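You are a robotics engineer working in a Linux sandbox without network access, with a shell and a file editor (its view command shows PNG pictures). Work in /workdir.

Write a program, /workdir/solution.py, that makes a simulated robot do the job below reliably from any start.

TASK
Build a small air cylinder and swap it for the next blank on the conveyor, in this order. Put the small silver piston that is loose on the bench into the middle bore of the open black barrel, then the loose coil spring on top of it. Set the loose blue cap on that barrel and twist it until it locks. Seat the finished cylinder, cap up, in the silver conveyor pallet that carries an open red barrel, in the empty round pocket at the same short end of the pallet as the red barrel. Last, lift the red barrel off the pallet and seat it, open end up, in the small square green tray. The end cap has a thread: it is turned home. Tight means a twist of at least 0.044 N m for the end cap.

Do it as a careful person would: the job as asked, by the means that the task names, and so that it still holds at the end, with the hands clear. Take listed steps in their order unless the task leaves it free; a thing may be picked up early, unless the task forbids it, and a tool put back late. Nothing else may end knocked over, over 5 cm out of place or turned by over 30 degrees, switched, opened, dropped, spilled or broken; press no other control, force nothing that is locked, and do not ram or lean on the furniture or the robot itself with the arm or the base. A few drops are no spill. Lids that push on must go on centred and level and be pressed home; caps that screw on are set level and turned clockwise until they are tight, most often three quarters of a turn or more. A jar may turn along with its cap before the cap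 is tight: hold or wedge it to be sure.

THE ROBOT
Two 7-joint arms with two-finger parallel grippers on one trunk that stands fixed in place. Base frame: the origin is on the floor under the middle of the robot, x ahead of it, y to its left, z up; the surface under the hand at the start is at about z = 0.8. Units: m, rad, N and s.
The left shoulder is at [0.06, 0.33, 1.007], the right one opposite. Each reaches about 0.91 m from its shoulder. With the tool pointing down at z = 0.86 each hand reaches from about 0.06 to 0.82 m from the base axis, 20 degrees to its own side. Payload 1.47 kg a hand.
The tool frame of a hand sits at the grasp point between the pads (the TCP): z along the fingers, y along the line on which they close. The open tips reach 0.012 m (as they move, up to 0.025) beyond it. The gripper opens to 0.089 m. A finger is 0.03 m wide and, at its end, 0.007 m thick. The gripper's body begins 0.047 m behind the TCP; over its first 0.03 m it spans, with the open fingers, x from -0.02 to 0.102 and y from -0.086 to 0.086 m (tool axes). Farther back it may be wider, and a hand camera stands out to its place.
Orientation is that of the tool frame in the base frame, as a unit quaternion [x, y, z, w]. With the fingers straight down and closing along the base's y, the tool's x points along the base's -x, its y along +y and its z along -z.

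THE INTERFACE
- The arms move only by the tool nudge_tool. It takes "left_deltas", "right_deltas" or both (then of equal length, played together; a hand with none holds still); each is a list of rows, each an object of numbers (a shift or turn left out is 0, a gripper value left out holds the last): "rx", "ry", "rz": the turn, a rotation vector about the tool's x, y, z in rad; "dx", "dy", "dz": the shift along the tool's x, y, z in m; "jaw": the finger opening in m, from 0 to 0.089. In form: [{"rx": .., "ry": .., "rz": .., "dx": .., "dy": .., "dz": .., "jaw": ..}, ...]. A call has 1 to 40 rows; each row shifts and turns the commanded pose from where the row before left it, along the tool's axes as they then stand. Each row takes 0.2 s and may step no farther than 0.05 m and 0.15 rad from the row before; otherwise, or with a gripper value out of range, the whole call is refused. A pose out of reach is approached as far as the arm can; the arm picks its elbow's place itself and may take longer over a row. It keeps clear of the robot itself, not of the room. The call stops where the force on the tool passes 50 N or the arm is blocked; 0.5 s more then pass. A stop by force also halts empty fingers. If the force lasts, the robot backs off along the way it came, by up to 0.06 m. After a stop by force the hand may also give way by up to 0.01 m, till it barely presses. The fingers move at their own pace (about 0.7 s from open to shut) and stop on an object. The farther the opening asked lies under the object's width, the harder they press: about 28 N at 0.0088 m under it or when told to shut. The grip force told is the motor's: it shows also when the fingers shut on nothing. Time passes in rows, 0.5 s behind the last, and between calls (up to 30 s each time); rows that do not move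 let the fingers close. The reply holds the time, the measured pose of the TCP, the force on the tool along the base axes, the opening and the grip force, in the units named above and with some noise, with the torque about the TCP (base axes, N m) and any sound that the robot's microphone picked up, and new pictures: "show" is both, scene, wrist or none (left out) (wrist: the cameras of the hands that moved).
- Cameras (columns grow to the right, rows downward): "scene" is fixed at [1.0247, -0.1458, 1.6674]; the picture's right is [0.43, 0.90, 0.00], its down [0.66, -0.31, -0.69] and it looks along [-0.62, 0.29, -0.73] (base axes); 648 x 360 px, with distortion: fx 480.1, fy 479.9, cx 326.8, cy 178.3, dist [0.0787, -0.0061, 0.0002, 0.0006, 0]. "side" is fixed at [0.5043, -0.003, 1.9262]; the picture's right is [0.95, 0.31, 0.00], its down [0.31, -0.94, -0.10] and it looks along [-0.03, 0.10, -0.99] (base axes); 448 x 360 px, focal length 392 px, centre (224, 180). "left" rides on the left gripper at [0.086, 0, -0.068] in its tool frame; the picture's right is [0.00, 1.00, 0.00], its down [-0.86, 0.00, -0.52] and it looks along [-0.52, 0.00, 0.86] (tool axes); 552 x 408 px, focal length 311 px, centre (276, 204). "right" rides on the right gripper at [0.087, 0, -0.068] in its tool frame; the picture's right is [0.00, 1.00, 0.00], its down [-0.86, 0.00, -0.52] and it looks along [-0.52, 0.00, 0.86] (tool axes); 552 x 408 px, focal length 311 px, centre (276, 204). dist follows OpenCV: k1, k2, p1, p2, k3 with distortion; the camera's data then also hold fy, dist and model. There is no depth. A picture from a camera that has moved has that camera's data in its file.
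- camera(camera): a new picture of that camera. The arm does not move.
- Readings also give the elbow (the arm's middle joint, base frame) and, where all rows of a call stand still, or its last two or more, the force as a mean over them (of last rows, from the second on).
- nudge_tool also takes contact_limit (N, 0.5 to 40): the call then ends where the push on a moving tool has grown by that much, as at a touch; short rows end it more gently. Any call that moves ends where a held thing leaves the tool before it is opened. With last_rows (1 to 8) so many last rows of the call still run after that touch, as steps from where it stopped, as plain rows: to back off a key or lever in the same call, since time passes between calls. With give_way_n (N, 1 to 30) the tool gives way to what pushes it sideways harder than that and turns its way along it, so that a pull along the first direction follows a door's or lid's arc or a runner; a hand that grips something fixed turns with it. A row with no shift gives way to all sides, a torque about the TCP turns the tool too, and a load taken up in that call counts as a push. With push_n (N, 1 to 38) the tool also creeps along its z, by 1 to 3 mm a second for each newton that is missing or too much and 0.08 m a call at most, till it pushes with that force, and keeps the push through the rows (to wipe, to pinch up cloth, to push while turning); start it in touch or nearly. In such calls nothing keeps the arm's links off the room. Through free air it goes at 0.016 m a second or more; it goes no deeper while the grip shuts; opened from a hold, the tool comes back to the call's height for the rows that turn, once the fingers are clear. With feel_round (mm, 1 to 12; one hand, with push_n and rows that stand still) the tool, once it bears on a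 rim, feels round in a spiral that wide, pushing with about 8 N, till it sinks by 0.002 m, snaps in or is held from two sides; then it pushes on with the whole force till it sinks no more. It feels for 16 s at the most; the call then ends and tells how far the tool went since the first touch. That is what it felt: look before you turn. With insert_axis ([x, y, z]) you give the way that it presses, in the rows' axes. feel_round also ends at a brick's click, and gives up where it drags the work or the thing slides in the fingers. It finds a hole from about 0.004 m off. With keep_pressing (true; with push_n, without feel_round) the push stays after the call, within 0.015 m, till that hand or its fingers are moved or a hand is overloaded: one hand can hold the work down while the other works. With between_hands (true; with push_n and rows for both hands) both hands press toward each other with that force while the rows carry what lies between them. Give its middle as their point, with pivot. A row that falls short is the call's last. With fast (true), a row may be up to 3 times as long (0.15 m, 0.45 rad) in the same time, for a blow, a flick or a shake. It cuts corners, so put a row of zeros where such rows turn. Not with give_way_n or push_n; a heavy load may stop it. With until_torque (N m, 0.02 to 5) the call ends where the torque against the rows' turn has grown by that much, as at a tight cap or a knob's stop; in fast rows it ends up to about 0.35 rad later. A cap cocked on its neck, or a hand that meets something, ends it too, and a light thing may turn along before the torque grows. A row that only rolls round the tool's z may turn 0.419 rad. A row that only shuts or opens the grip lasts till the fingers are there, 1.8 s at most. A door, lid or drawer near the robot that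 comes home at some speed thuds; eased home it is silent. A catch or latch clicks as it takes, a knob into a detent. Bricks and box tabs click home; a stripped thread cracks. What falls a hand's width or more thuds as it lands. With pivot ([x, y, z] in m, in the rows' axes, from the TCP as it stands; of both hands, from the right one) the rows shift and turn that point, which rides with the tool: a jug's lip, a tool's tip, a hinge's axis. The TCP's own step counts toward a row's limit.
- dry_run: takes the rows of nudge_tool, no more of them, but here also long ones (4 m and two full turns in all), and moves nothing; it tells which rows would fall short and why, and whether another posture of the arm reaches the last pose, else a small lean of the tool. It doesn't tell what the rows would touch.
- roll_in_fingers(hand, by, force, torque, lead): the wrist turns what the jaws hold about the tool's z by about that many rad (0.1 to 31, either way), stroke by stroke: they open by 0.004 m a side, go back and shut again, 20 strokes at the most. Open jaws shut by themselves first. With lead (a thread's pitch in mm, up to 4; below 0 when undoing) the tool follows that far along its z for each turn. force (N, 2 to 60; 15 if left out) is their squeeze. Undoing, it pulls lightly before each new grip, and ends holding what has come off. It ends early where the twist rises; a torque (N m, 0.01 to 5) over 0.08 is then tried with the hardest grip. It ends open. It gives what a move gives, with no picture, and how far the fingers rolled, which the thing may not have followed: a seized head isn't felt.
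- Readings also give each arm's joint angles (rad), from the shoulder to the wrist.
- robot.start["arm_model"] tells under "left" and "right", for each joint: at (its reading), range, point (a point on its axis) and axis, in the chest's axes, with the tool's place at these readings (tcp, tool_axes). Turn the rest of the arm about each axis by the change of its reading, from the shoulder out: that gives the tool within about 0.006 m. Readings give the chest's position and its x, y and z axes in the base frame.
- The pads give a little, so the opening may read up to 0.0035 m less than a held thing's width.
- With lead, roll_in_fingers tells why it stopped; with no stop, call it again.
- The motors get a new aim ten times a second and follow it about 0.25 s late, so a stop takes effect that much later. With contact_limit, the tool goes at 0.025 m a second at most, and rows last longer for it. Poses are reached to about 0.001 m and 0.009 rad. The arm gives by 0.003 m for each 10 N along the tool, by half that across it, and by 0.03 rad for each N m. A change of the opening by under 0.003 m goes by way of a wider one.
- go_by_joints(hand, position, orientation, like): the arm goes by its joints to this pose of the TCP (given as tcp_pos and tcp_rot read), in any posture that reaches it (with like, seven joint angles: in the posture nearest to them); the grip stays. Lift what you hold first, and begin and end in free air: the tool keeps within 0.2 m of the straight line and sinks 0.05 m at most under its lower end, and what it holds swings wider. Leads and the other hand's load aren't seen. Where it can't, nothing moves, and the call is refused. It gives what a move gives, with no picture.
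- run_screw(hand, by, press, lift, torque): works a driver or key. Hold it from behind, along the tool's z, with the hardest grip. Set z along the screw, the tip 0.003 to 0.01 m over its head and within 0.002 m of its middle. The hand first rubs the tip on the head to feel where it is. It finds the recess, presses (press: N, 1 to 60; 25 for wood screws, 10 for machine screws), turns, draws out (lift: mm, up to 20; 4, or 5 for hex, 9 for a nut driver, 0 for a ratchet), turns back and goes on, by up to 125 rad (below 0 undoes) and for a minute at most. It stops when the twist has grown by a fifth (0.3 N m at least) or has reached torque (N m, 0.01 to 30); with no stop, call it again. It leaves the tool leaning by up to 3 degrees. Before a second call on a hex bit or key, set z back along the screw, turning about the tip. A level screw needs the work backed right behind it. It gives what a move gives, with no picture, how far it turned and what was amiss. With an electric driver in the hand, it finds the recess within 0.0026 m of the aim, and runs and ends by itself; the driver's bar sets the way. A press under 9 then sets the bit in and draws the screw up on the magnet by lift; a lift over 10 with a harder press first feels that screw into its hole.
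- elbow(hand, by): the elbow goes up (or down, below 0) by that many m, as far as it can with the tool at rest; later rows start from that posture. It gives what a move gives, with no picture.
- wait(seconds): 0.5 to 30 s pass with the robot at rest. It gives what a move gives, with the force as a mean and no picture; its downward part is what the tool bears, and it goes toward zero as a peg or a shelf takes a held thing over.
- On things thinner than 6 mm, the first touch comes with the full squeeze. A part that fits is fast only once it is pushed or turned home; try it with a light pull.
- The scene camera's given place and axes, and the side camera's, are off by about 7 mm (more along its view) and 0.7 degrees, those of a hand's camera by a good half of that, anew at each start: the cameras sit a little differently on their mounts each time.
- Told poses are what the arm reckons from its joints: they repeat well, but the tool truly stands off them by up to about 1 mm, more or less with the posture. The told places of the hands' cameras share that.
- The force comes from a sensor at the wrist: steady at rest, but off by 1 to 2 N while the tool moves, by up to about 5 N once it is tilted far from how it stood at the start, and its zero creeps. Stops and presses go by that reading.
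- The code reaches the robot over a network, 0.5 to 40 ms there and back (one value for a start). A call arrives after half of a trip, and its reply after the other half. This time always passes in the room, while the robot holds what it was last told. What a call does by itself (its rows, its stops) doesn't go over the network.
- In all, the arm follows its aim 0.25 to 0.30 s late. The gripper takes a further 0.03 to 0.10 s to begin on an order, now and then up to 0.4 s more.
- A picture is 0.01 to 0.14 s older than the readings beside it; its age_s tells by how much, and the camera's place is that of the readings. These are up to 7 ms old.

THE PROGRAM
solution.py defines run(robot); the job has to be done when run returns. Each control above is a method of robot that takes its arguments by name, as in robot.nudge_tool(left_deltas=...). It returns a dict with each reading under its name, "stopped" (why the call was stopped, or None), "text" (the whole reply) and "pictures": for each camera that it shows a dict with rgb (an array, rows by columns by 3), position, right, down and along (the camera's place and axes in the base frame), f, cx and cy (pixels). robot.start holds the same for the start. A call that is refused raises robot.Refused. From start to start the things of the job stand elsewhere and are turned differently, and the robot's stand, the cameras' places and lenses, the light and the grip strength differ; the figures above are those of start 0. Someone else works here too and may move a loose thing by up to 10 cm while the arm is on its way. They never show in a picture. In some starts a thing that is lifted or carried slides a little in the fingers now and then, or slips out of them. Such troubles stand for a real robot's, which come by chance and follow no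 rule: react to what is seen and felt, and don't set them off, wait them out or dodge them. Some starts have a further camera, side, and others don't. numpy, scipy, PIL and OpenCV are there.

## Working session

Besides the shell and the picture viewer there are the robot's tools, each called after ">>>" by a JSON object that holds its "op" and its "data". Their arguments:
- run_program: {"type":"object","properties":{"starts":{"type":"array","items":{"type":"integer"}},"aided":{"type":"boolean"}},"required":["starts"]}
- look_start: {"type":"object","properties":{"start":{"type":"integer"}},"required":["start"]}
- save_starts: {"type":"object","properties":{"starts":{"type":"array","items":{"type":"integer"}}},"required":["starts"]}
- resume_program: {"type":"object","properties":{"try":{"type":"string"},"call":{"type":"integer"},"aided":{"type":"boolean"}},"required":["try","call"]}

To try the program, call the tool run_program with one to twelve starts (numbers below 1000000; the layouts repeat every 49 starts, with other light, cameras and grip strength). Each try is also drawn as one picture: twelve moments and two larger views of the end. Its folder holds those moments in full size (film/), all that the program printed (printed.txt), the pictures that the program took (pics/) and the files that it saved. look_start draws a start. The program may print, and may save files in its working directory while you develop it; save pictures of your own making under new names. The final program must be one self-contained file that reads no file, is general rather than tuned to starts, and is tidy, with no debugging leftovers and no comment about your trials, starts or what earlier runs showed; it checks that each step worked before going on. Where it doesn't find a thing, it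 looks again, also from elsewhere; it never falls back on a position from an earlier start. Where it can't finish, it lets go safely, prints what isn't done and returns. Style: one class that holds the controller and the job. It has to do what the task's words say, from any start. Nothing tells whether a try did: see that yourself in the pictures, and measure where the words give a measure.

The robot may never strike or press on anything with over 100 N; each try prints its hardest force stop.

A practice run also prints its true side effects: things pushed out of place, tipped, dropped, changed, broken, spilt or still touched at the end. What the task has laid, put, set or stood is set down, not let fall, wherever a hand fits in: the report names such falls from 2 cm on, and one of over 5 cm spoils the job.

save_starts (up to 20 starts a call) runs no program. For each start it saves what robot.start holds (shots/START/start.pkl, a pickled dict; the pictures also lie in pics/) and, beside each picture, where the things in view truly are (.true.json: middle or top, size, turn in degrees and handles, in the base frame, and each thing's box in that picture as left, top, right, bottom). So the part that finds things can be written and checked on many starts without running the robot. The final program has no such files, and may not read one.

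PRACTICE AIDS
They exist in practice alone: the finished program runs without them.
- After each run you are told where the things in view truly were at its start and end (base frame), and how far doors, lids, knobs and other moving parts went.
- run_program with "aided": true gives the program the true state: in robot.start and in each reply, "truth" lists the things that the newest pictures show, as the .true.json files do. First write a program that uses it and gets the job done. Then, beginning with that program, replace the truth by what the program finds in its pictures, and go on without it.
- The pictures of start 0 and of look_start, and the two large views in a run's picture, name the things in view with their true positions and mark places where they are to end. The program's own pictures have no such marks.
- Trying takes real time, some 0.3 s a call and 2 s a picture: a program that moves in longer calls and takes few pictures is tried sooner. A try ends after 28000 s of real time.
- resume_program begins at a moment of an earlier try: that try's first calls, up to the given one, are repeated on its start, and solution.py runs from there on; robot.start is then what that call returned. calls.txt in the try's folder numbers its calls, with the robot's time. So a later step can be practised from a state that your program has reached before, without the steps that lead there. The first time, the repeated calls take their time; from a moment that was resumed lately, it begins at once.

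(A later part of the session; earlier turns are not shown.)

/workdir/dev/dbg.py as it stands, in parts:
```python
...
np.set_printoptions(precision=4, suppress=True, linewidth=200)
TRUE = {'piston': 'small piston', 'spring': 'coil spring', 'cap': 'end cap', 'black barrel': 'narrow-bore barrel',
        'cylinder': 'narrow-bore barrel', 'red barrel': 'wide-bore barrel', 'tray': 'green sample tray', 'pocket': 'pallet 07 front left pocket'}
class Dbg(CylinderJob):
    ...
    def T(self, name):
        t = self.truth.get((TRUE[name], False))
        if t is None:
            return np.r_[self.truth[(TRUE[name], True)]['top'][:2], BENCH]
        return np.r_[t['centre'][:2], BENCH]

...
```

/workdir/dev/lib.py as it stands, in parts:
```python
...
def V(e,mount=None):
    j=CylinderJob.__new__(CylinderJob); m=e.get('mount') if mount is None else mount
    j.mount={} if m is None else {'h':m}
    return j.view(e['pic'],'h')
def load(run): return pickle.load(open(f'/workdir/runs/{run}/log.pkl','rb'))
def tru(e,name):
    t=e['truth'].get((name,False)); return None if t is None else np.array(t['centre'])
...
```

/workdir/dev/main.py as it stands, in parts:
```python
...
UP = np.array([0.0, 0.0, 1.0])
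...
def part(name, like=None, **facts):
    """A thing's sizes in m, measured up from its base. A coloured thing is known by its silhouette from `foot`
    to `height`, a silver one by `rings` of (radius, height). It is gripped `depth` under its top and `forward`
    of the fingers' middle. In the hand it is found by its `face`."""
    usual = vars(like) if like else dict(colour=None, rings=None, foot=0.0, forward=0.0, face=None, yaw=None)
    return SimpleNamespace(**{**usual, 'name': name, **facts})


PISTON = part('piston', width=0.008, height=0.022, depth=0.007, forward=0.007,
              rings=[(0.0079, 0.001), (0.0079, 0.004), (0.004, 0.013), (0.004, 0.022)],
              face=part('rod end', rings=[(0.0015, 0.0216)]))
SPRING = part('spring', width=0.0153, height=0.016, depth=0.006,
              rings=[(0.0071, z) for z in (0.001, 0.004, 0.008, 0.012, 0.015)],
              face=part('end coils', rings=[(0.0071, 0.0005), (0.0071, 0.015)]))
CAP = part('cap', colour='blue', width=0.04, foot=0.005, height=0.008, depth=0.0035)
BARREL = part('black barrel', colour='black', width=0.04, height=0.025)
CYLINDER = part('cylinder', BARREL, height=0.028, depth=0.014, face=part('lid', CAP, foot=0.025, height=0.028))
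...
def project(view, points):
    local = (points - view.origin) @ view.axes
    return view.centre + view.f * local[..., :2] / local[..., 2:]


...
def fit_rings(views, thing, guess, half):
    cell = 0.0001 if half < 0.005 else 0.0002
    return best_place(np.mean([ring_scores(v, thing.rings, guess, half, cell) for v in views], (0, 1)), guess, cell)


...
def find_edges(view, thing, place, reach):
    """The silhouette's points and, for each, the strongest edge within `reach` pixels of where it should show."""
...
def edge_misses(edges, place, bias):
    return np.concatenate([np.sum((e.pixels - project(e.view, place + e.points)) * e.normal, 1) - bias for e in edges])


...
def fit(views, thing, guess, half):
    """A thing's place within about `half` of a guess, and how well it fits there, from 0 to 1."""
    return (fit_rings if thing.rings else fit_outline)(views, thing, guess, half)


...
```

View /workdir/pics/z.png

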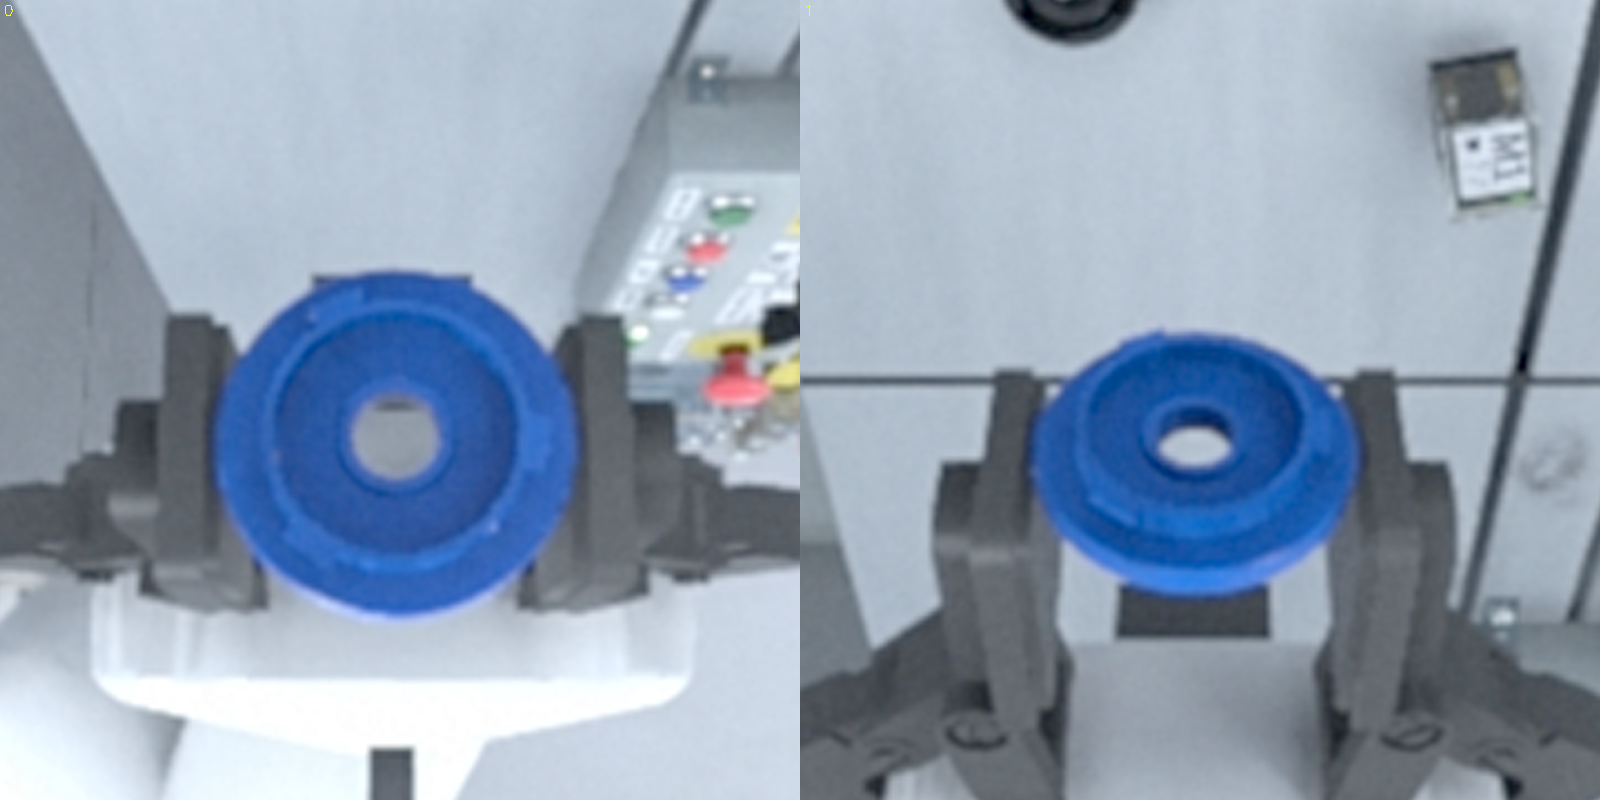

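```bash
cd /workdir; cat > dev/t.py <<'E'
exec(open('/workdir/dev/lib.py').read())
L=load('017_start16')
ref=None
for i in range(34,91):
    e=L[i]; v=V(e); at,now=e['pose']
    base=at+now@e['held'][1]
    u=project(v,base+0.008*UP)
    g=v.rgb
    if ref is None: ref=np.round(u).astype(int)
    x,y=ref
    # hole centroid
    w=g[y-14:y+15,x-22:x+23]; b=w[...,2]
    m=np.clip((np.median(b)*0.75-b),0,None); 
    yy,xx=np.mgrid[-14:15,-22:23]
    # finger inner edges
    row=g[y-22:y-16].mean((0,2))
    C,sc=fit([v],CAP,base,0.003)
    H,hs=fit_rings([v],part('h',rings=[(0.005,0.008)]),base,0.003)
    print(i,'pred',u,'hole',np.array([(m*xx).sum()/m.sum()+x,(m*yy).sum()/m.sum()+y]),'fit',(now.T@(C-base))[:2]*1000,'ring',(now.T@(H-base))[:2]*1000,round(hs,2),'cam in tool',now.T@(v.told_origin-at)*1000, round(e['pic'].get('age_s',0),2))
E
python3 dev/t.py
```

```text
34 pred [273.41 280.46] hole [275.33 280.32] fit [0.61 0.68] ring [0.28 0.43] 0.69 cam in tool [ 86.34   0.4  -67.48] 0.03
35 pred [274.07 279.29] hole [275.01 278.99] fit [0.6  0.46] ring [-0.43  0.28] 0.84 cam in tool [ 85.94   0.23 -67.67] 0.02
36 pred [273.31 279.89] hole [274.87 278.58] fit [0.87 0.77] ring [-0.09  0.58] 0.92 cam in tool [ 86.15   0.47 -67.58] 0.04
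37 pred [273.01 279.76] hole [275.02 278.63] fit [0.83 0.8 ] ring [-0.05  0.67] 0.96 cam in tool [ 86.16   0.51 -67.45] 0.04
38 pred [272.22 279.6 ] hole [275.   278.59] fit [0.76 1.12] ring [-0.03  0.98] 0.96 cam in tool [ 86.13   0.82 -67.72] 0.04
39 pred [274.02 279.39] hole [274.82 279.14] fit [0.58 0.48] ring [-0.26  0.34] 0.97 cam in tool [ 86.04   0.27 -67.59] 0.03
40 pred [274.15 279.26] hole [274.84 279.16] fit [0.54 0.21] ring [-0.46  0.36] 0.96 cam in tool [ 85.74   0.13 -67.57] 0.04
41 pred [274.72 279.48] hole [274.86 279.1 ] fit [0.65 0.21] ring [-0.2   0.03] 0.98 cam in tool [ 86.01   0.07 -67.49] 0.02
42 pred [274.86 279.62] hole [274.86 279.11] fit [0.71 0.11] ring [-0.1   0.01] 0.98 cam in tool [ 85.8   -0.   -67.29] 0.04
43 pred [274.86 279.82] hole [274.84 279.1 ] fit [0.82 0.12] ring [0. 0.] 0.98 cam in tool [ 85.8   -0.   -67.19] 0.02
44 pred [274.45 278.87] hole [274.81 279.2 ] fit [0.41 0.02] ring [-0.52  0.13] 0.96 cam in tool [ 85.94   0.16 -67.7 ] 0.04
45 pred [274.04 279.03] hole [274.64 279.16] fit [0.48 0.19] ring [-0.45  0.34] 0.96 cam in tool [ 85.97   0.51 -67.76] 0.02
46 pred [275.53 279.33] hole [274.65 278.92] fit [ 0.62 -0.33] ring [-0.42 -0.28] 0.93 cam in tool [ 85.94  -0.23 -67.59] 0.02
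47 pred [275.29 279.5 ] hole [274.81 278.95] fit [ 0.67 -0.19] ring [-0.37 -0.15] 0.92 cam in tool [ 85.83   0.   -67.54] 0.03
48 pred [275.9  279.23] hole [274.42 278.84] fit [ 0.63 -0.35] ring [-0.41 -0.45] 0.77 cam in tool [ 86.03  -0.43 -67.81] 0.03
49 pred [275.61 279.42] hole [274.34 278.97] fit [ 0.69 -0.19] ring [-0.31 -0.25] 0.8 cam in tool [ 85.9   -0.27 -67.61] 0.05
50 pred [275.33 279.42] hole [274.04 278.74] fit [ 0.7  -0.26] ring [-0.24 -0.18] 0.83 cam in tool [ 85.9   -0.27 -67.55] 0.02
51 pred [275.35 279.51] hole [274.37 278.62] fit [ 0.75 -0.16] ring [-0.24 -0.19] 0.78 cam in tool [ 85.84  -0.04 -67.51] 0.04
52 pred [276.22 278.45] hole [274.18 278.72] fit [ 0.25 -0.38] ring [-0.77 -0.48] 0.85 cam in tool [ 85.77  -0.4  -67.74] 0.02
53 pred [275.73 279.35] hole [273.88 278.39] fit [ 0.69 -0.28] ring [-0.26 -0.18] 0.76 cam in tool [ 86.01  -0.28 -67.81] 0.03
54 pred [275.91 279.72] hole [273.95 278.33] fit [ 0.86 -0.32] ring [-0.02 -0.36] 0.75 cam in tool [ 86.09  -0.34 -67.61] 0.02
55 pred [276.73 279.66] hole [273.61 277.77] fit [ 0.8  -0.47] ring [-0.32 -0.52] 0.6 cam in tool [ 86.18  -0.53 -67.7 ] 0.03
56 pred [276.49 280.41] hole [273.93 277.4 ] fit [ 1.17 -0.45] ring [ 0.07 -0.35] 0.72 cam in tool [ 86.53  -0.46 -67.6 ] 0.04
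57 pred [276.34 280.44] hole [273.81 277.51] fit [ 1.18 -0.33] ring [ 0.16 -0.39] 0.72 cam in tool [ 86.22  -0.44 -67.3 ] 0.04
58 pred [276.95 280.19] hole [273.81 277.58] fit [ 1.04 -0.74] ring [-0.13 -0.59] 0.66 cam in tool [ 86.18  -0.67 -67.27] 0.02
59 pred [277.47 280.01] hole [273.62 277.76] fit [ 1.02 -0.9 ] ring [ 0.21 -0.73] 0.62 cam in tool [ 86.42  -0.74 -67.75] 0.03
60 pred [276.77 280.46] hole [273.98 277.26] fit [ 1.21 -0.57] ring [ 0.74 -0.5 ] 0.6 cam in tool [ 86.26  -0.42 -67.35] 0.03
61 pred [276.33 280.15] hole [273.98 277.33] fit [ 1.05 -0.32] ring [ 0.26 -0.33] 0.62 cam in tool [ 86.24  -0.38 -67.37] 0.05
62 pred [276.22 280.56] hole [274.61 277.63] fit [ 1.26 -0.42] ring [ 0.5 -0.3] 0.73 cam in tool [ 86.5   -0.32 -67.4 ] 0.02
63 pred [276.71 280.35] hole [274.62 277.3 ] fit [ 1.15 -0.6 ] ring [ 0.5 -0.5] 0.66 cam in tool [ 86.5   -0.52 -67.5 ] 0.03
64 pred [276.36 280.31] hole [274.43 277.34] fit [ 1.12 -0.65] ring [ 0.4 -0.4] 0.67 cam in tool [ 86.27  -0.53 -67.57] 0.05
65 pred [276.35 280.64] hole [273.79 277.45] fit [ 1.28 -0.6 ] ring [ 0.8 -0.4] 0.64 cam in tool [ 86.33  -0.52 -67.37] 0.02
66 pred [276.45 279.55] hole [273.51 277.94] fit [ 0.77 -0.46] ring [ 0.34 -0.3 ] 0.62 cam in tool [ 86.07  -0.48 -67.63] 0.04
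67 pred [277.82 281.18] hole [273.97 277.49] fit [ 1.57 -0.95] ring [ 0.98 -0.98] 0.64 cam in tool [ 86.46  -0.82 -67.23] 0.02
68 pred [277.5  280.21] hole [273.98 277.6 ] fit [ 1.02 -0.58] ring [ 0.52 -0.76] 0.61 cam in tool [ 86.32  -0.66 -67.54] 0.04
69 pred [277.39 280.18] hole [274.14 277.5 ] fit [ 1.07 -0.75] ring [ 0.11 -0.75] 0.69 cam in tool [ 86.44  -0.69 -67.45] 0.04
70 pred [276.11 280.06] hole [273.4  278.47] fit [ 0.98 -0.41] ring [ 0.14 -0.55] 0.56 cam in tool [ 86.04  -0.39 -67.51] 0.03
71 pred [276.81 279.58] hole [273.82 278.03] fit [ 0.76 -0.66] ring [-0.06 -0.89] 0.69 cam in tool [ 86.11  -0.66 -67.81] 0.03
72 pred [277.17 279.67] hole [273.77 277.72] fit [ 0.8  -0.56] ring [-0.19 -0.93] 0.7 cam in tool [ 86.36  -0.59 -67.72] 0.05
73 pred [276.27 279.51] hole [273.69 278.27] fit [ 0.75 -0.38] ring [-0.44 -0.55] 0.62 cam in tool [ 86.16  -0.43 -67.81] 0.03
74 pred [276.02 280.35] hole [273.81 278.03] fit [ 1.16 -0.28] ring [ 0.14 -0.55] 0.69 cam in tool [ 86.21  -0.34 -67.41] 0.02
75 pred [275.84 278.66] hole [274.32 278.53] fit [ 0.34 -0.31] ring [-0.78 -0.22] 0.82 cam in tool [ 86.    -0.28 -67.67] 0.03
76 pred [275.33 279.07] hole [274.54 278.71] fit [ 0.52 -0.23] ring [-0.49 -0.07] 0.78 cam in tool [ 85.99  -0.14 -67.71] 0.03
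77 pred [275.18 279.48] hole [274.52 278.69] fit [ 0.73 -0.17] ring [-0.28 -0.  ] 0.76 cam in tool [ 86.12  -0.04 -67.65] 0.04
78 pred [274.48 279.  ] hole [274.61 279.17] fit [0.49 0.11] ring [-0.72  0.05] 0.82 cam in tool [ 85.9    0.3  -67.83] 0.02
79 pred [276.03 279.69] hole [274.53 278.73] fit [ 0.81 -0.45] ring [-0.2  -0.46] 0.88 cam in tool [ 85.84  -0.19 -67.42] 0.04
80 pred [274.37 280.03] hole [274.62 278.51] fit [1.   0.09] ring [-0.05  0.09] 0.9 cam in tool [ 85.8    0.06 -67.25] 0.04
81 pred [274.96 279.96] hole [274.66 278.56] fit [ 0.92 -0.05] ring [-0.04 -0.14] 0.91 cam in tool [ 85.95   0.19 -67.26] 0.02
82 pred [274.97 278.58] hole [274.63 279.21] fit [0.28 0.01] ring [-0.73  0.01] 0.94 cam in tool [ 85.72  -0.08 -67.8 ] 0.03
83 pred [274.44 279.03] hole [274.82 279.24] fit [0.46 0.01] ring [-0.56  0.16] 0.95 cam in tool [ 85.96   0.16 -67.71] 0.02
84 pred [274.76 279.58] hole [274.87 279.32] fit [0.72 0.1 ] ring [-0.1  0.1] 0.97 cam in tool [ 86.1    0.26 -67.62] 0.05
85 pred [274.58 280.11] hole [274.74 279.33] fit [ 0.94 -0.  ] ring [0.2 0.1] 0.97 cam in tool [ 85.83  -0.12 -67.36] 0.04
86 pred [274.35 280.43] hole [274.9  279.16] fit [1.11 0.24] ring [0.3 0.2] 0.97 cam in tool [ 86.12   0.17 -67.19] 0.05
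87 pred [274.98 279.07] hole [275.06 279.18] fit [0.47 0.13] ring [-0.32 -0.02] 0.97 cam in tool [ 86.13  -0.04 -67.79] 0.04
88 pred [274.85 278.84] hole [275.07 279.18] fit [0.37 0.18] ring [-0.51  0.03] 0.97 cam in tool [ 86.13  -0.04 -67.89] 0.04
89 pred [274.29 279.29] hole [275.   279.02] fit [0.56 0.46] ring [-0.24  0.27] 0.97 cam in tool [ 86.18   0.15 -67.69] 0.04
90 pred [274.09 279.79] hole [274.89 278.96] fit [0.75 0.61] ring [-0.02  0.32] 0.97 cam in tool [ 85.92   0.1  -67.56] 0.04
```

```bash
cd /workdir; cat > dev/t.py <<'E'
exec(open('/workdir/dev/lib.py').read())
import os
for run in ('015_start1','015_start25','016_start1','016_start25','017_start2','017_start16'):
    L=load(run); print(run,[ (i,e['tag']) for i,e in enumerate(L) if e['tag']=='black barrel'])
    for i,e in enumerate(L):
        if e['tag']=='black barrel' and i+1<len(L):
            v=V(e); P,s=fit([v],BARREL,np.r_[tru(e,'narrow-bore barrel')[:2],0.8],0.003)
            for j in (i,i+1,i+2):
                if j>=len(L) or L[j]['tag'] not in('hover','black barrel'): continue
                w=V(L[j]); now=L[j]['pose'][1]
                ed=find_edges(w,BARREL,P,3); m=edge_misses([ed],P,0)
                z=ed.points[:,2]; pl=(ed.points@now)
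                near=(z==0)&(np.abs(pl[:,1])<0.012); far=(z==0.025)&(np.abs(pl[:,1])<0.012)&(pl[:,0]<0); l=(pl[:,1]<-0.017); r=(pl[:,1]>0.017)
                Q,s=fit([w],BARREL,P,0.002)
                print('  ',j,L[j]['held'][0],L[j]['tag'],'near %.2f far %.2f left %.2f right %.2f'%tuple(np.median(m[k]) if k.any() else np.nan for k in (near,far,l,r)),'fit-steep',(now.T@(Q-P))[:2]*1000)
E
python3 dev/t.py
```

```text
015_start1 []
015_start25 []
016_start1 []
016_start25 []
017_start2 [(8, 'black barrel'), (20, 'black barrel'), (28, 'black barrel')]
   8 piston black barrel near -0.31 far -0.31 left -0.25 right -0.37 fit-steep [0. 0.]
   9 piston hover near -0.87 far 0.37 left -0.44 right -0.37 fit-steep [-0.16  0.03]
   10 piston hover near -1.12 far -0.50 left -0.50 right -0.25 fit-steep [-0.24  0.05]
   20 spring black barrel near -0.25 far -0.25 left -0.25 right -0.37 fit-steep [-0. -0.]
   21 spring hover near -1.00 far -0.62 left -0.75 right -0.06 fit-steep [-0.2   0.16]
   22 spring hover near -0.87 far -0.81 left -0.62 right -0.37 fit-steep [-0.03  0.03]
   28 cap black barrel near -0.25 far -0.37 left -0.37 right -0.37 fit-steep [-0.  0.]
   29 cap hover near -0.87 far nan left 0.06 right -0.75 fit-steep [-0.47 -0.18]
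   30 cap hover near -0.87 far nan left 0.00 right -0.75 fit-steep [-0.43 -0.21]
017_start16 [(8, 'black barrel'), (22, 'black barrel'), (34, 'black barrel')]
   8 piston black barrel near -0.50 far -0.62 left -0.50 right -0.56 fit-steep [-0. -0.]
   9 piston hover near -0.62 far 2.56 left -0.69 right -0.25 fit-steep [0.13 0.11]
   10 piston hover near -1.12 far -1.94 left -0.75 right -0.25 fit-steep [-0.13  0.1 ]
   22 spring black barrel near -0.50 far -0.50 left -0.50 right -0.62 fit-steep [-0. -0.]
   23 spring hover near -1.37 far -0.81 left 0.00 right -1.06 fit-steep [-0.23 -0.23]
   24 spring hover near -1.00 far -0.87 left -0.62 right -0.37 fit-steep [-0.01  0.08]
   34 cap black barrel near -0.62 far -0.62 left -0.62 right -0.62 fit-steep [-0.  0.]
   35 cap hover near -2.00 far nan left -0.44 right -0.87 fit-steep [-0.95 -0.1 ]
   36 cap hover near -1.75 far nan left -0.31 right -0.75 fit-steep [-0.82 -0.06]
```

```bash
cd /workdir; cat > dev/t.py <<'E'
exec(open('/workdir/dev/lib.py').read())
for run in ('017_start16','017_start2'):
  L=load(run); R0=None
  print(run, L[0]['pic']['position'],L[0]['pic']['right'],L[0]['pose'][0], L[0]['pic'].keys())
  for i,e in enumerate(L):
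    if run.endswith('16') and i>40 and i%3: continue
    v=V(e); at,now=e['pose']
    R=now.T@v.told_axes
    if R0 is None: R0=np.array([[0,-0.8572,-0.515],[1,0,0],[0,-0.515,0.8572]])
    print(i,e['hand'],e['tag'],'head %4.0f'%np.degrees(np.arctan2(-now[0,1],now[1,1])),'at',at*1000,'cam in tool',now.T@(v.told_origin-at)*1000,'rot',Rotation.from_matrix(R@R0.T).as_rotvec()*1000,'tcp in cam',v.told_axes.T@(at-v.told_origin)*1000)
E
python3 dev/t.py
```

```text
017_start16 [0.31 0.23 1.06] [-0.74  0.67  0.  ] [0.37 0.29 0.99] dict_keys(['position', 'right', 'down', 'along', 'f', 'cx', 'cy', 'age_s', 'rgb'])
0 left cal head   48 at [365.9 292.7 988.9] cam in tool [ 86.24   0.48 -67.63] rot [ 0.67 -3.33 -1.61] tcp in cam [ -0.58  38.75 102.51]
1 left cal head   48 at [336.2 319.4 889. ] cam in tool [ 86.26   0.42 -67.73] rot [-0.79 -3.01 -2.3 ] tcp in cam [ -0.67  38.75 102.6 ]
2 left cal head  108 at [322.6 361.5 899.4] cam in tool [ 85.89   0.2  -67.32] rot [-0.73 -2.9  -1.78] tcp in cam [ -0.41  38.66 102.05]
3 left cal head  168 at [336.  320.3 890.7] cam in tool [ 86.5   -0.35 -67.49] rot [ 2.38 -4.27 -0.04] tcp in cam [  0.51  38.96 102.56]
4 left cal head  168 at [306.3 286.  989.8] cam in tool [ 86.37  -0.02 -67.49] rot [ 2.47 -4.1   0.12] tcp in cam [  0.2   38.86 102.49]
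5 left piston head   53 at [341.4 295.  881.2] cam in tool [ 86.24   0.47 -67.63] rot [-0.53 -1.29 -2.51] tcp in cam [ -0.73  38.96 102.44]
6 left piston head  133 at [311.5 254.7 880.2] cam in tool [ 86.12  -0.39 -67.43] rot [ 0.35 -4.77 -2.65] tcp in cam [  0.18  38.61 102.34]
7 left piston head   53 at [311.3 254.6 879.3] cam in tool [ 85.88   0.19 -67.78] rot [-0.4  -1.31 -2.93] tcp in cam [ -0.47  38.58 102.38]
8 left black barrel head   68 at [353.1 362.6 893.9] cam in tool [ 86.16   0.21 -67.47] rot [-1.33 -2.77 -1.32] tcp in cam [ -0.41  38.83 102.31]
9 left hover head   68 at [338.3 326.  864.8] cam in tool [ 86.3    0.37 -67.46] rot [-0.4  -2.81 -1.91] tcp in cam [ -0.56  38.94 102.38]
10 left hover head   68 at [338.9 326.  864.6] cam in tool [ 86.05   0.49 -67.49] rot [ 0.35 -3.2  -1.8 ] tcp in cam [ -0.62  38.67 102.29]
11 left hover head   68 at [338.1 326.6 865.4] cam in tool [ 86.     0.17 -67.46] rot [-0.69 -3.45 -2.11] tcp in cam [ -0.39  38.62 102.25]
12 left hover head   68 at [338.2 326.7 864.9] cam in tool [ 85.7    0.28 -67.48] rot [-1.16 -2.56 -1.35] tcp in cam [ -0.47  38.45 102.07]
13 left hover head   68 at [340. 326. 865.] cam in tool [ 86.09   0.33 -67.8 ] rot [-0.39 -1.17 -1.74] tcp in cam [ -0.5   38.76 102.49]
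14 left hover head   68 at [339.5 326.1 864.8] cam in tool [ 86.23   0.25 -67.52] rot [-0.29 -2.29 -1.78] tcp in cam [ -0.42  38.9  102.37]
15 left hover head   68 at [338.1 326.5 864.7] cam in tool [ 86.16   0.01 -67.86] rot [-0.75 -3.53 -2.08] tcp in cam [ -0.24  38.55 102.68]
16 left check head   68 at [335.6 320.4 879.3] cam in tool [ 85.96  -0.02 -67.5 ] rot [-1.5  -2.89 -2.23] tcp in cam [ -0.27  38.63 102.24]
17 left check head   68 at [353.9 366.3 879.3] cam in tool [ 85.98   0.29 -67.5 ] rot [-1.62 -2.45 -2.76] tcp in cam [ -0.64  38.69 102.23]
18 left survey head   64 at [ 395.5  292.9 1019.6] cam in tool [ 86.17   0.19 -67.48] rot [-0.96 -2.17 -2.49] tcp in cam [ -0.47  38.89 102.31]
19 left spring head   64 at [417.4 337.2 879.5] cam in tool [ 85.97   0.3  -67.34] rot [-0.51 -3.01 -3.21] tcp in cam [ -0.61  38.71 102.11]
20 left spring head  144 at [395.2 293.2 879.2] cam in tool [ 86.03  -0.61 -67.63] rot [ 0.24 -3.87 -3.26] tcp in cam [  0.35  38.52 102.43]
21 left spring head   64 at [395.2 292.7 879.6] cam in tool [ 86.07   0.28 -67.75] rot [-1.97 -2.89 -0.81] tcp in cam [ -0.49  38.59 102.51]
22 left black barrel head   68 at [354.6 364.  889.3] cam in tool [ 85.99   0.29 -67.88] rot [-1.26 -2.45 -2.24] tcp in cam [ -0.57  38.51 102.57]
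23 left hover head   68 at [336.2 320.2 859.4] cam in tool [ 85.96   0.2  -67.58] rot [-1.51 -2.32 -2.07] tcp in cam [ -0.48  38.64 102.28]
24 left hover head   68 at [335.2 318.3 859.3] cam in tool [ 86.16   0.44 -67.78] rot [-1.49 -1.91 -2.  ] tcp in cam [ -0.71  38.76 102.55]
25 left hover head   68 at [335.6 317.9 859.5] cam in tool [ 86.42   0.55 -67.68] rot [-1.17 -4.6   0.86] tcp in cam [ -0.56  38.75 102.7 ]
26 left hover head   68 at [335.6 317.6 859.5] cam in tool [ 86.39   0.23 -67.6 ] rot [-1.14 -3.38 -2.37] tcp in cam [ -0.52  38.89 102.57]
27 left hover head   68 at [335.4 318.1 859.4] cam in tool [ 86.27   0.44 -67.7 ] rot [-0.88 -2.2  -1.09] tcp in cam [ -0.6   38.86 102.55]
28 left hover head   68 at [335.4 320.2 859.7] cam in tool [ 86.24   0.4  -67.9 ] rot [-1.15 -3.32 -2.04] tcp in cam [ -0.66  38.62 102.75]
29 left hover head   68 at [335.4 319.1 859.8] cam in tool [ 85.94   0.2  -67.7 ] rot [-1.25 -3.14 -1.57] tcp in cam [ -0.42  38.48 102.42]
30 left check head   68 at [335.3 320.4 879.4] cam in tool [ 86.11   0.25 -67.65] rot [-0.94 -3.51 -2.17] tcp in cam [ -0.5   38.62 102.47]
31 left check head   68 at [353.5 365.9 879.2] cam in tool [ 85.98   0.5  -67.55] rot [ 0.08 -1.73 -2.17] tcp in cam [ -0.68  38.74 102.25]
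32 left survey head   58 at [ 425.4  252.7 1019.5] cam in tool [ 86.16   0.32 -67.82] rot [-1.04 -1.83 -0.83] tcp in cam [ -0.46  38.74 102.57]
33 left cap head   58 at [451.1 294.1 879.8] cam in tool [ 86.09   0.6  -67.72] rot [-1.55 -2.07 -0.99] tcp in cam [ -0.79  38.71 102.46]
34 left black barrel head   68 at [353.1 365.7 882.9] cam in tool [ 86.34   0.4  -67.48] rot [-0.95 -2.99 -2.72] tcp in cam [ -0.7   38.95 102.42]
35 left hover head   68 at [335.4 320.4 854. ] cam in tool [ 85.94   0.23 -67.67] rot [-0.3  -2.99 -2.5 ] tcp in cam [ -0.47  38.51 102.39]
36 left hover head   68 at [336.7 321.6 854. ] cam in tool [ 86.15   0.47 -67.58] rot [-0.56 -2.99 -2.67] tcp in cam [ -0.74  38.74 102.41]
37 left hover head   68 at [336.9 321.3 854.1] cam in tool [ 86.16   0.51 -67.45] rot [-0.23 -3.89 -2.86] tcp in cam [ -0.77  38.72 102.34]
38 left hover head   68 at [337.  321.2 854. ] cam in tool [ 86.13   0.82 -67.72] rot [-2.76 -3.22 -0.26] tcp in cam [ -1.03  38.63 102.53]
39 left hover head   83 at [336.1 321.1 854.4] cam in tool [ 86.04   0.27 -67.59] rot [-0.53 -3.69 -2.49] tcp in cam [ -0.52  38.56 102.39]
40 left hover head   83 at [335.8 321.  854.3] cam in tool [ 85.74   0.13 -67.57] rot [-0.7  -3.01 -1.94] tcp in cam [ -0.34  38.39 102.19]
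42 left hover head   83 at [336.2 321.4 854.5] cam in tool [ 85.8   -0.   -67.29] rot [-0.35 -3.41 -2.29] tcp in cam [ -0.22  38.55 102.  ]
45 left hover head   98 at [335.7 321.1 854. ] cam in tool [ 85.97   0.51 -67.76] rot [ 0.63 -3.66 -0.07] tcp in cam [ -0.47  38.42 102.5 ]
48 left hover head  128 at [335.7 321.1 853.7] cam in tool [ 86.03  -0.43 -67.81] rot [-0.32 -2.75 -2.9 ] tcp in cam [  0.16  38.54 102.54]
51 left hover head  128 at [333.8 323.  853.8] cam in tool [ 85.84  -0.04 -67.51] rot [-0.1  -2.61 -0.93] tcp in cam [ -0.05  38.55 102.18]
54 left hover head  143 at [333.5 321.9 854.5] cam in tool [ 86.09  -0.34 -67.61] rot [-0.79 -2.77 -0.91] tcp in cam [  0.21  38.7  102.4 ]
57 left hover head  158 at [333.4 321.6 854.7] cam in tool [ 86.22  -0.44 -67.3 ] rot [ 0.61 -3.05 -2.51] tcp in cam [  0.26  38.93 102.21]
60 left hover head  173 at [333.2 321.7 854.3] cam in tool [ 86.26  -0.42 -67.35] rot [ 1.43 -3.1  -1.11] tcp in cam [  0.42  38.94 102.28]
63 left hover head  180 at [333.2 320.8 854.5] cam in tool [ 86.5   -0.52 -67.5 ] rot [ 1.02 -3.86 -1.72] tcp in cam [  0.44  38.99 102.56]
66 left hover head  165 at [334.2 322.3 854.1] cam in tool [ 86.07  -0.48 -67.63] rot [ 0.74 -3.06 -2.47] tcp in cam [  0.32  38.64 102.42]
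69 left hover head  165 at [332.8 321.6 854.2] cam in tool [ 86.44  -0.69 -67.45] rot [ 0.72 -3.9  -0.98] tcp in cam [  0.66  38.96 102.49]
72 left hover head  150 at [331.7 322.8 854.1] cam in tool [ 86.36  -0.59 -67.72] rot [ 1.4  -3.36 -2.26] tcp in cam [  0.49  38.8  102.66]
75 left hover head  135 at [333.  322.6 854.2] cam in tool [ 86.    -0.28 -67.67] rot [ 0.19 -5.   -1.65] tcp in cam [  0.15  38.36 102.49]
78 left hover head  120 at [333.4 322.9 854.3] cam in tool [ 85.9    0.3  -67.83] rot [ 0.73 -2.42 -1.01] tcp in cam [ -0.34  38.45 102.47]
81 left hover head  120 at [332.4 324.4 854.6] cam in tool [ 85.95   0.19 -67.26] rot [-0.14 -3.98 -0.06] tcp in cam [ -0.2   38.63 102.07]
84 left hover head   90 at [333.1 323.7 853.9] cam in tool [ 86.1    0.26 -67.62] rot [ 0.28 -3.16 -0.59] tcp in cam [ -0.3   38.66 102.43]
87 left hover head   75 at [332.7 324.1 853.9] cam in tool [ 86.13  -0.04 -67.79] rot [-0.64 -3.59 -1.41] tcp in cam [ -0.13  38.55 102.6 ]
90 left hover head   75 at [333.8 324.1 854. ] cam in tool [ 85.92   0.1  -67.56] rot [-0.99 -2.2  -3.44] tcp in cam [ -0.47  38.64 102.24]
017_start2 [ 0.32 -0.08  1.06] [ 0.22  0.98 -0.  ] [ 0.41 -0.1   0.99] dict_keys(['position', 'right', 'down', 'along', 'f', 'cx', 'cy', 'age_s', 'rgb'])
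0 right cal head  -13 at [ 406.6 -101.4  990.3] cam in tool [ 86.41   0.18 -68.1 ] rot [ 0.28 -2.   -1.44] tcp in cam [ -0.28  38.79 102.95]
1 right cal head  -13 at [416.  -62.1 890.1] cam in tool [ 86.56  -0.06 -67.9 ] rot [ 0.72 -1.58 -1.41] tcp in cam [ -0.01  39.07 102.84]
2 right cal head  -73 at [ 429.  -103.9  900.4] cam in tool [ 86.73   0.08 -68.1 ] rot [ 0.97 -1.77 -0.5 ] tcp in cam [ -0.06  39.09 103.11]
3 right cal head -133 at [416.  -61.7 890.1] cam in tool [ 87.05   0.15 -67.86] rot [ 0.48 -3.18  0.15] tcp in cam [ -0.11  39.34 103.12]
4 right cal head -133 at [ 431.  -104.6  990.4] cam in tool [ 86.76   0.14 -68.06] rot [ 0.57 -2.67 -0.47] tcp in cam [ -0.14  39.05 103.13]
5 right piston head  -28 at [482.6  -5.  879.6] cam in tool [ 86.83  -0.17 -67.98] rot [ 1.06  0.33 -1.22] tcp in cam [  0.14  39.46 102.98]
6 right piston head -107 at [439.   17.4 879. ] cam in tool [ 86.88   0.16 -68.14] rot [ 0.33 -2.71 -0.1 ] tcp in cam [ -0.14  39.1  103.26]
7 right piston head  -27 at [439.   17.1 879.5] cam in tool [ 86.68   0.13 -67.87] rot [ 1.31 -0.85  0.35] tcp in cam [ -0.01  39.26 102.85]
8 right black barrel head  -33 at [453.7 -86.  894. ] cam in tool [ 86.87   0.06 -68.12] rot [-0.19 -1.48 -0.91] tcp in cam [ -0.15  39.23 103.19]
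9 right hover head  -33 at [421.7 -65.1 864.2] cam in tool [ 86.99  -0.13 -68.12] rot [-0.09 -1.18 -1.  ] tcp in cam [  0.04  39.36 103.24]
10 right hover head  -33 at [421.8 -64.8 864.5] cam in tool [ 86.89  -0.09 -68.14] rot [-0.03 -0.97 -0.56] tcp in cam [  0.04  39.29 103.19]
11 right hover head  -33 at [421.8 -64.9 864.5] cam in tool [ 86.97   0.16 -67.98] rot [ 1.5  -1.05 -0.34] tcp in cam [ -0.09  39.43 103.1 ]
12 right hover head  -33 at [421.4 -65.3 865.3] cam in tool [ 86.65  -0.21 -67.8 ] rot [-0.11 -1.3  -1.42] tcp in cam [  0.08  39.23 102.79]
13 right hover head  -33 at [421.5 -65.2 865.3] cam in tool [ 86.61  -0.07 -67.84] rot [ 0.28 -1.67  0.24] tcp in cam [  0.11  39.13 102.82]
14 right check head  -33 at [414.4 -61.7 880.1] cam in tool [ 86.66   0.05 -67.95] rot [ 0.19 -2.3  -0.91] tcp in cam [ -0.12  39.06 102.97]
15 right check head  -33 at [457.6 -88.5 879.7] cam in tool [ 86.6    0.29 -68.2 ] rot [0.37 0.57 1.07] tcp in cam [ -0.17  39.17 103.04]
16 right survey head  -23 at [ 336.6  -36.6 1019.7] cam in tool [ 86.81   0.35 -67.97] rot [-0.95 -0.67 -0.1 ] tcp in cam [ -0.42  39.34 102.99]
17 right spring head  -23 at [381.9 -56.2 880. ] cam in tool [ 86.73   0.17 -67.97] rot [-0.7  -0.59  0.1 ] tcp in cam [ -0.21  39.28 102.95]
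18 right spring head -103 at [336.2 -35.8 879.9] cam in tool [ 86.72  -0.03 -68.07] rot [ 2.65 -3.4  -1.05] tcp in cam [  0.12  38.93 103.14]
19 right spring head  -23 at [336.4 -36.  880. ] cam in tool [ 86.58   0.13 -68.03] rot [ 1.53 -0.95  0.22] tcp in cam [ -0.01  39.08 102.95]
20 right black barrel head  -33 at [455.8 -87.5 889.4] cam in tool [ 86.65   0.11 -68.1 ] rot [ 1.3  -1.83  0.67] tcp in cam [  0.03  39.02 103.07]
21 right hover head  -33 at [416.7 -62.4 860. ] cam in tool [ 86.49   0.22 -67.7 ] rot [ 1.12 -1.76  0.43] tcp in cam [ -0.11  39.09 102.64]
22 right hover head  -33 at [416.9 -62.2 860.2] cam in tool [ 86.61   0.09 -67.64] rot [ 0.7  -1.95  0.31] tcp in cam [ -0.02  39.21 102.66]
23 right hover head  -33 at [417.  -62.  860.1] cam in tool [ 86.71   0.2  -67.8 ] rot [ 1.22 -1.98  0.32] tcp in cam [ -0.09  39.2  102.85]
24 right check head  -33 at [415.9 -62.  879.3] cam in tool [ 86.77  -0.08 -68.  ] rot [-0.17 -2.17  0.2 ] tcp in cam [  0.09  39.13 103.06]
25 right check head  -33 at [458.1 -88.9 879.5] cam in tool [ 87.07   0.2  -67.8 ] rot [-0.08 -2.33  0.45] tcp in cam [ -0.17  39.48 103.05]
26 right survey head  -48 at [ 389.5 -200.7 1019.8] cam in tool [ 86.63   0.29 -67.81] rot [-0.29 -1.91 -0.23] tcp in cam [ -0.33  39.14 102.82]
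27 right cap head  -48 at [ 421.9 -237.3  879.4] cam in tool [ 86.76   0.34 -67.84] rot [ 1.41 -2.31  0.19] tcp in cam [ -0.22  39.19 102.92]
28 right black barrel head  -33 at [456.8 -88.  882.8] cam in tool [ 86.58  -0.02 -68.15] rot [ 1.08 -1.04 -0.86] tcp in cam [  0.02  39.01 103.05]
29 right hover head  -33 at [416.3 -61.5 854.5] cam in tool [ 86.61  -0.16 -67.85] rot [ 0.67 -0.83 -0.62] tcp in cam [  0.15  39.21 102.8 ]
30 right hover head  -33 at [417.2 -62.5 854.4] cam in tool [ 86.61  -0.16 -68.15] rot [ 0.82 -0.93 -0.38] tcp in cam [  0.18  39.05 103.06]
31 right hover head  -33 at [416.5 -61.7 854.4] cam in tool [ 86.8   -0.04 -68.05] rot [ 0.54 -1.2  -0.53] tcp in cam [  0.03  39.24 103.08]
32 right hover head  -33 at [416.6 -61.8 854.5] cam in tool [ 86.81   0.04 -68.01] rot [-0.25 -1.68 -0.62] tcp in cam [ -0.11  39.21 103.07]
33 right hover head  -48 at [416.4 -62.4 854.4] cam in tool [ 86.66   0.09 -67.89] rot [ 0.82 -0.22 -0.74] tcp in cam [ -0.1   39.3  102.83]
34 right hover head  -63 at [416.3 -61.7 855. ] cam in tool [ 86.92   0.12 -67.92] rot [ 0.18 -1.38  0.45] tcp in cam [ -0.07  39.38 103.04]
35 right hover head  -63 at [416.2 -62.6 855.1] cam in tool [ 86.78   0.16 -68.02] rot [ 0.23 -1.46  0.17] tcp in cam [ -0.13  39.21 103.06]
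36 right hover head  -78 at [415.9 -62.6 854. ] cam in tool [ 87.12   0.38 -67.92] rot [ 1.99 -2.41 -0.31] tcp in cam [ -0.27  39.45 103.18]
37 right hover head  -78 at [416.  -62.5 854.4] cam in tool [ 86.91   0.15 -68.  ] rot [ 1.07 -2.7  -0.42] tcp in cam [ -0.11  39.2  103.15]
38 right survey head  -33 at [ 415.7  -63.3 1020. ] cam in tool [ 86.72   0.19 -68.13] rot [ 0.47 -1.71 -0.13] tcp in cam [ -0.17  39.07 103.13]
39 right cylinder head  -33 at [456.6 -90.2 879.3] cam in tool [ 86.47   0.36 -68.13] rot [ 0.64 -1.68  0.73] tcp in cam [ -0.25  38.86 103.  ]
40 left cal head    2 at [ 418.  -102.3  990.7] cam in tool [ 86.58   0.73 -67.53] rot [-0.   -1.52  0.56] tcp in cam [ -0.68  39.28 102.53]
41 left cal head    2 at [416.4 -61.9 890.6] cam in tool [ 86.71   0.74 -67.38] rot [-0.51 -1.88 -1.33] tcp in cam [ -0.89  39.44 102.48]
42 left cal head   62 at [437.  -23.2 899.6] cam in tool [ 85.82   0.54 -67.32] rot [-0.74 -2.05  1.68] tcp in cam [ -0.45  38.68 101.98]
43 left cal head  122 at [416.3 -61.8 889.8] cam in tool [ 85.95  -0.31 -67.42] rot [-0.34 -3.75 -0.83] tcp in cam [  0.21  38.57 102.2 ]
44 left cal head  122 at [371.9 -65.2 989. ] cam in tool [ 85.95  -0.15 -67.9 ] rot [-1.59 -2.55 -0.52] tcp in cam [ -0.    38.44 102.56]
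45 left red barrel head  169 at [ 643.1  221.2 1060.2] cam in tool [ 85.94  -0.75 -68.3 ] rot [-0.41 -2.52 -0.24] tcp in cam [  0.7   38.24 102.9 ]
46 left red barrel head  169 at [ 711.2  208.  1060.4] cam in tool [ 85.75  -0.57 -67.72] rot [-0.54 -3.01 -0.21] tcp in cam [  0.51  38.32 102.33]
47 left pallet head  169 at [ 635.   222.8 1103.5] cam in tool [ 86.17  -0.74 -67.5 ] rot [-0.55 -4.18 -0.51] tcp in cam [  0.66  38.67 102.4 ]
48 left pocket head  175 at [ 710.7  273.9 1048.5] cam in tool [ 86.17  -0.58 -67.67] rot [ 1.08 -3.87  0.57] tcp in cam [  0.7   38.62 102.53]
49 left pocket head  175 at [ 643.3  279.9 1048.3] cam in tool [ 86.14  -0.87 -67.46] rot [-0.54 -2.94 -0.02] tcp in cam [  0.83  38.8  102.3 ]
50 left cylinder head  133 at [374.1  -5.4 896.7] cam in tool [ 85.82  -0.38 -68.07] rot [-0.33 -3.    0.46] tcp in cam [  0.4   38.2  102.67]
51 left hover head  175 at [ 704.   276.8 1012.2] cam in tool [ 85.97  -0.81 -67.58] rot [-1.6  -2.67  0.1 ] tcp in cam [  0.71  38.62 102.31]
52 left hover head  175 at [ 702.7  275.8 1012.1] cam in tool [ 86.07  -0.83 -67.76] rot [ 0.27 -2.65  0.24] tcp in cam [  0.87  38.61 102.51]
53 left hover head  175 at [ 702.7  274.9 1012. ] cam in tool [ 86.19  -0.43 -67.79] rot [ 1.66 -3.    0.43] tcp in cam [  0.58  38.66 102.61]
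54 left hover head  175 at [ 702.6  274.9 1012. ] cam in tool [ 86.2   -0.95 -67.63] rot [-1.1  -4.9  -0.59] tcp in cam [  0.82  38.56 102.55]
55 left hover head  175 at [ 702.9  276.  1012.1] cam in tool [ 86.22  -0.96 -67.32] rot [ 1.02 -4.97 -0.64] tcp in cam [  0.97  38.73 102.3 ]
56 left check head  175 at [ 642.5  281.4 1049.9] cam in tool [ 86.14  -0.74 -67.72] rot [ 0.39 -3.95 -0.68] tcp in cam [  0.7   38.55 102.57]
57 left survey head   22 at [ 502.4 -152.9 1019.8] cam in tool [ 86.73   0.77 -67.5 ] rot [-1.45 -2.16 -0.18] tcp in cam [ -0.89  39.37 102.61]
58 left red barrel head  170 at [ 642.   222.1 1060.8] cam in tool [ 86.2   -0.56 -67.7 ] rot [-0.04 -4.43 -0.11] tcp in cam [  0.54  38.58 102.6 ]
59 left red barrel head  170 at [ 710.5  208.7 1060.4] cam in tool [ 85.99  -0.66 -67.79] rot [ 1.25 -2.27  0.32] tcp in cam [  0.77  38.56 102.48]
60 left tray head  132 at [ 504.6 -154.7  913.6] cam in tool [ 85.72  -0.05 -68.  ] rot [ 0.27 -1.77 -1.5 ] tcp in cam [ -0.06  38.28 102.5 ]
61 left hover head  132 at [ 547.3 -201.5  851.4] cam in tool [ 85.69  -0.53 -67.92] rot [ 0.42 -2.57 -1.56] tcp in cam [  0.42  38.22 102.45]
62 left hover head  132 at [ 548.2 -202.7  851.4] cam in tool [ 85.7   -0.39 -67.91] rot [ 0.35 -3.   -1.43] tcp in cam [  0.29  38.18 102.46]
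63 left hover head  132 at [ 547.9 -202.7  851.2] cam in tool [ 85.83  -0.4  -67.8 ] rot [-0.6  -2.73 -0.05] tcp in cam [  0.35  38.38 102.43]
64 left check head  132 at [ 506.3 -156.3  884.3] cam in tool [ 86.02  -0.14 -68.06] rot [-2.09 -3.6  -1.17] tcp in cam [ -0.1   38.32 102.77]
```

```bash
cd /workdir; cat > dev/t.py <<'E'
exec(open('/workdir/dev/lib.py').read())
TR={'piston': 'small piston', 'spring': 'coil spring', 'cap': 'end cap'}
TH={'piston':PISTON,'spring':SPRING,'cap':CAP}
for run in ('015_start1','015_start25','016_start1','016_start25','017_start2','017_start16'):
    L=load(run); print(run,len(L),[e['tag'] for e in L][:24] if run<'017' else '')
    P=None
    for i,e in enumerate(L):
        if not e.get('held') or e['held'][0] not in TR: continue
        if i>40: break
        v=V(e); at,now=e['pose']; base=at+now@e['held'][1]; th=TH[e['held'][0]]
        if e['tag']!='hover' and tru(e,'narrow-bore barrel') is not None:
            P,s=fit([v],BARREL,np.r_[tru(e,'narrow-bore barrel')[:2],0.8],0.003)
        if P is None: continue
        F,fs=fit([v],th.face or th,base,0.003); G,gs=fit([v],th,base,0.003)
        t=tru(e,TR[e['held'][0]]); b=tru(e,'narrow-bore barrel')
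        c=lambda X:(v.told_axes.T@(X-v.told_origin))[:2]*1000
        print('  ',i,e['held'][0],e['tag'],'open',(now.T@(base-P))[:2]*1000,'true',None if t is None else (now.T@(t-b))[:2]*1000,'face',(now.T@(F-base))[:2]*1000,round(fs,2),'whole',(now.T@(G-base))[:2]*1000,round(gs,2),'px',project(v,F+th.height*UP),project(v,G+th.height*UP))
E
python3 dev/t.py
```

```text
015_start1 37 ['cal', 'cal', 'cal', 'cal', 'cal', 'piston', 'piston', 'piston', 'target', 'hover', 'felt', 'hover', 'felt', 'hover', 'felt', 'hover', 'felt', 'hover', 'felt', 'check', 'check', 'spring', 'spring', 'spring']Traceback (most recent call last):
  File "/workdir/dev/t.py", line 8, in <module>
    if not e.get('held') or e['held'][0] not in TR: continue
                            ^^^^^^^^^^^^^^^^^^^^^^
TypeError: unhashable type: 'types.SimpleNamespace'
```

```bash
cd /workdir; sed -i "s/    P=None/    P=None\n    for e in L:\n        h=e.get('held')\n        if h is not None and not isinstance(h,tuple): e['held']=(h.thing.name,h.point)/" dev/t.py; python3 dev/t.py 2>&1 | cut -c1-200
```

```text
015_start1 37 ['cal', 'cal', 'cal', 'cal', 'cal', 'piston', 'piston', 'piston', 'target', 'hover', 'felt', 'hover', 'felt', 'hover', 'felt', 'hover', 'felt', 'hover', 'felt', 'check', 'check', 'spring
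Traceback (most recent call last):
  File "/workdir/dev/t.py", line 11, in <module>
    if not e.get('held') or e['held'][0] not in TR: continue
                            ^^^^^^^^^^^^^^^^^^^^^^
TypeError: unhashable type: 'types.SimpleNamespace'
```

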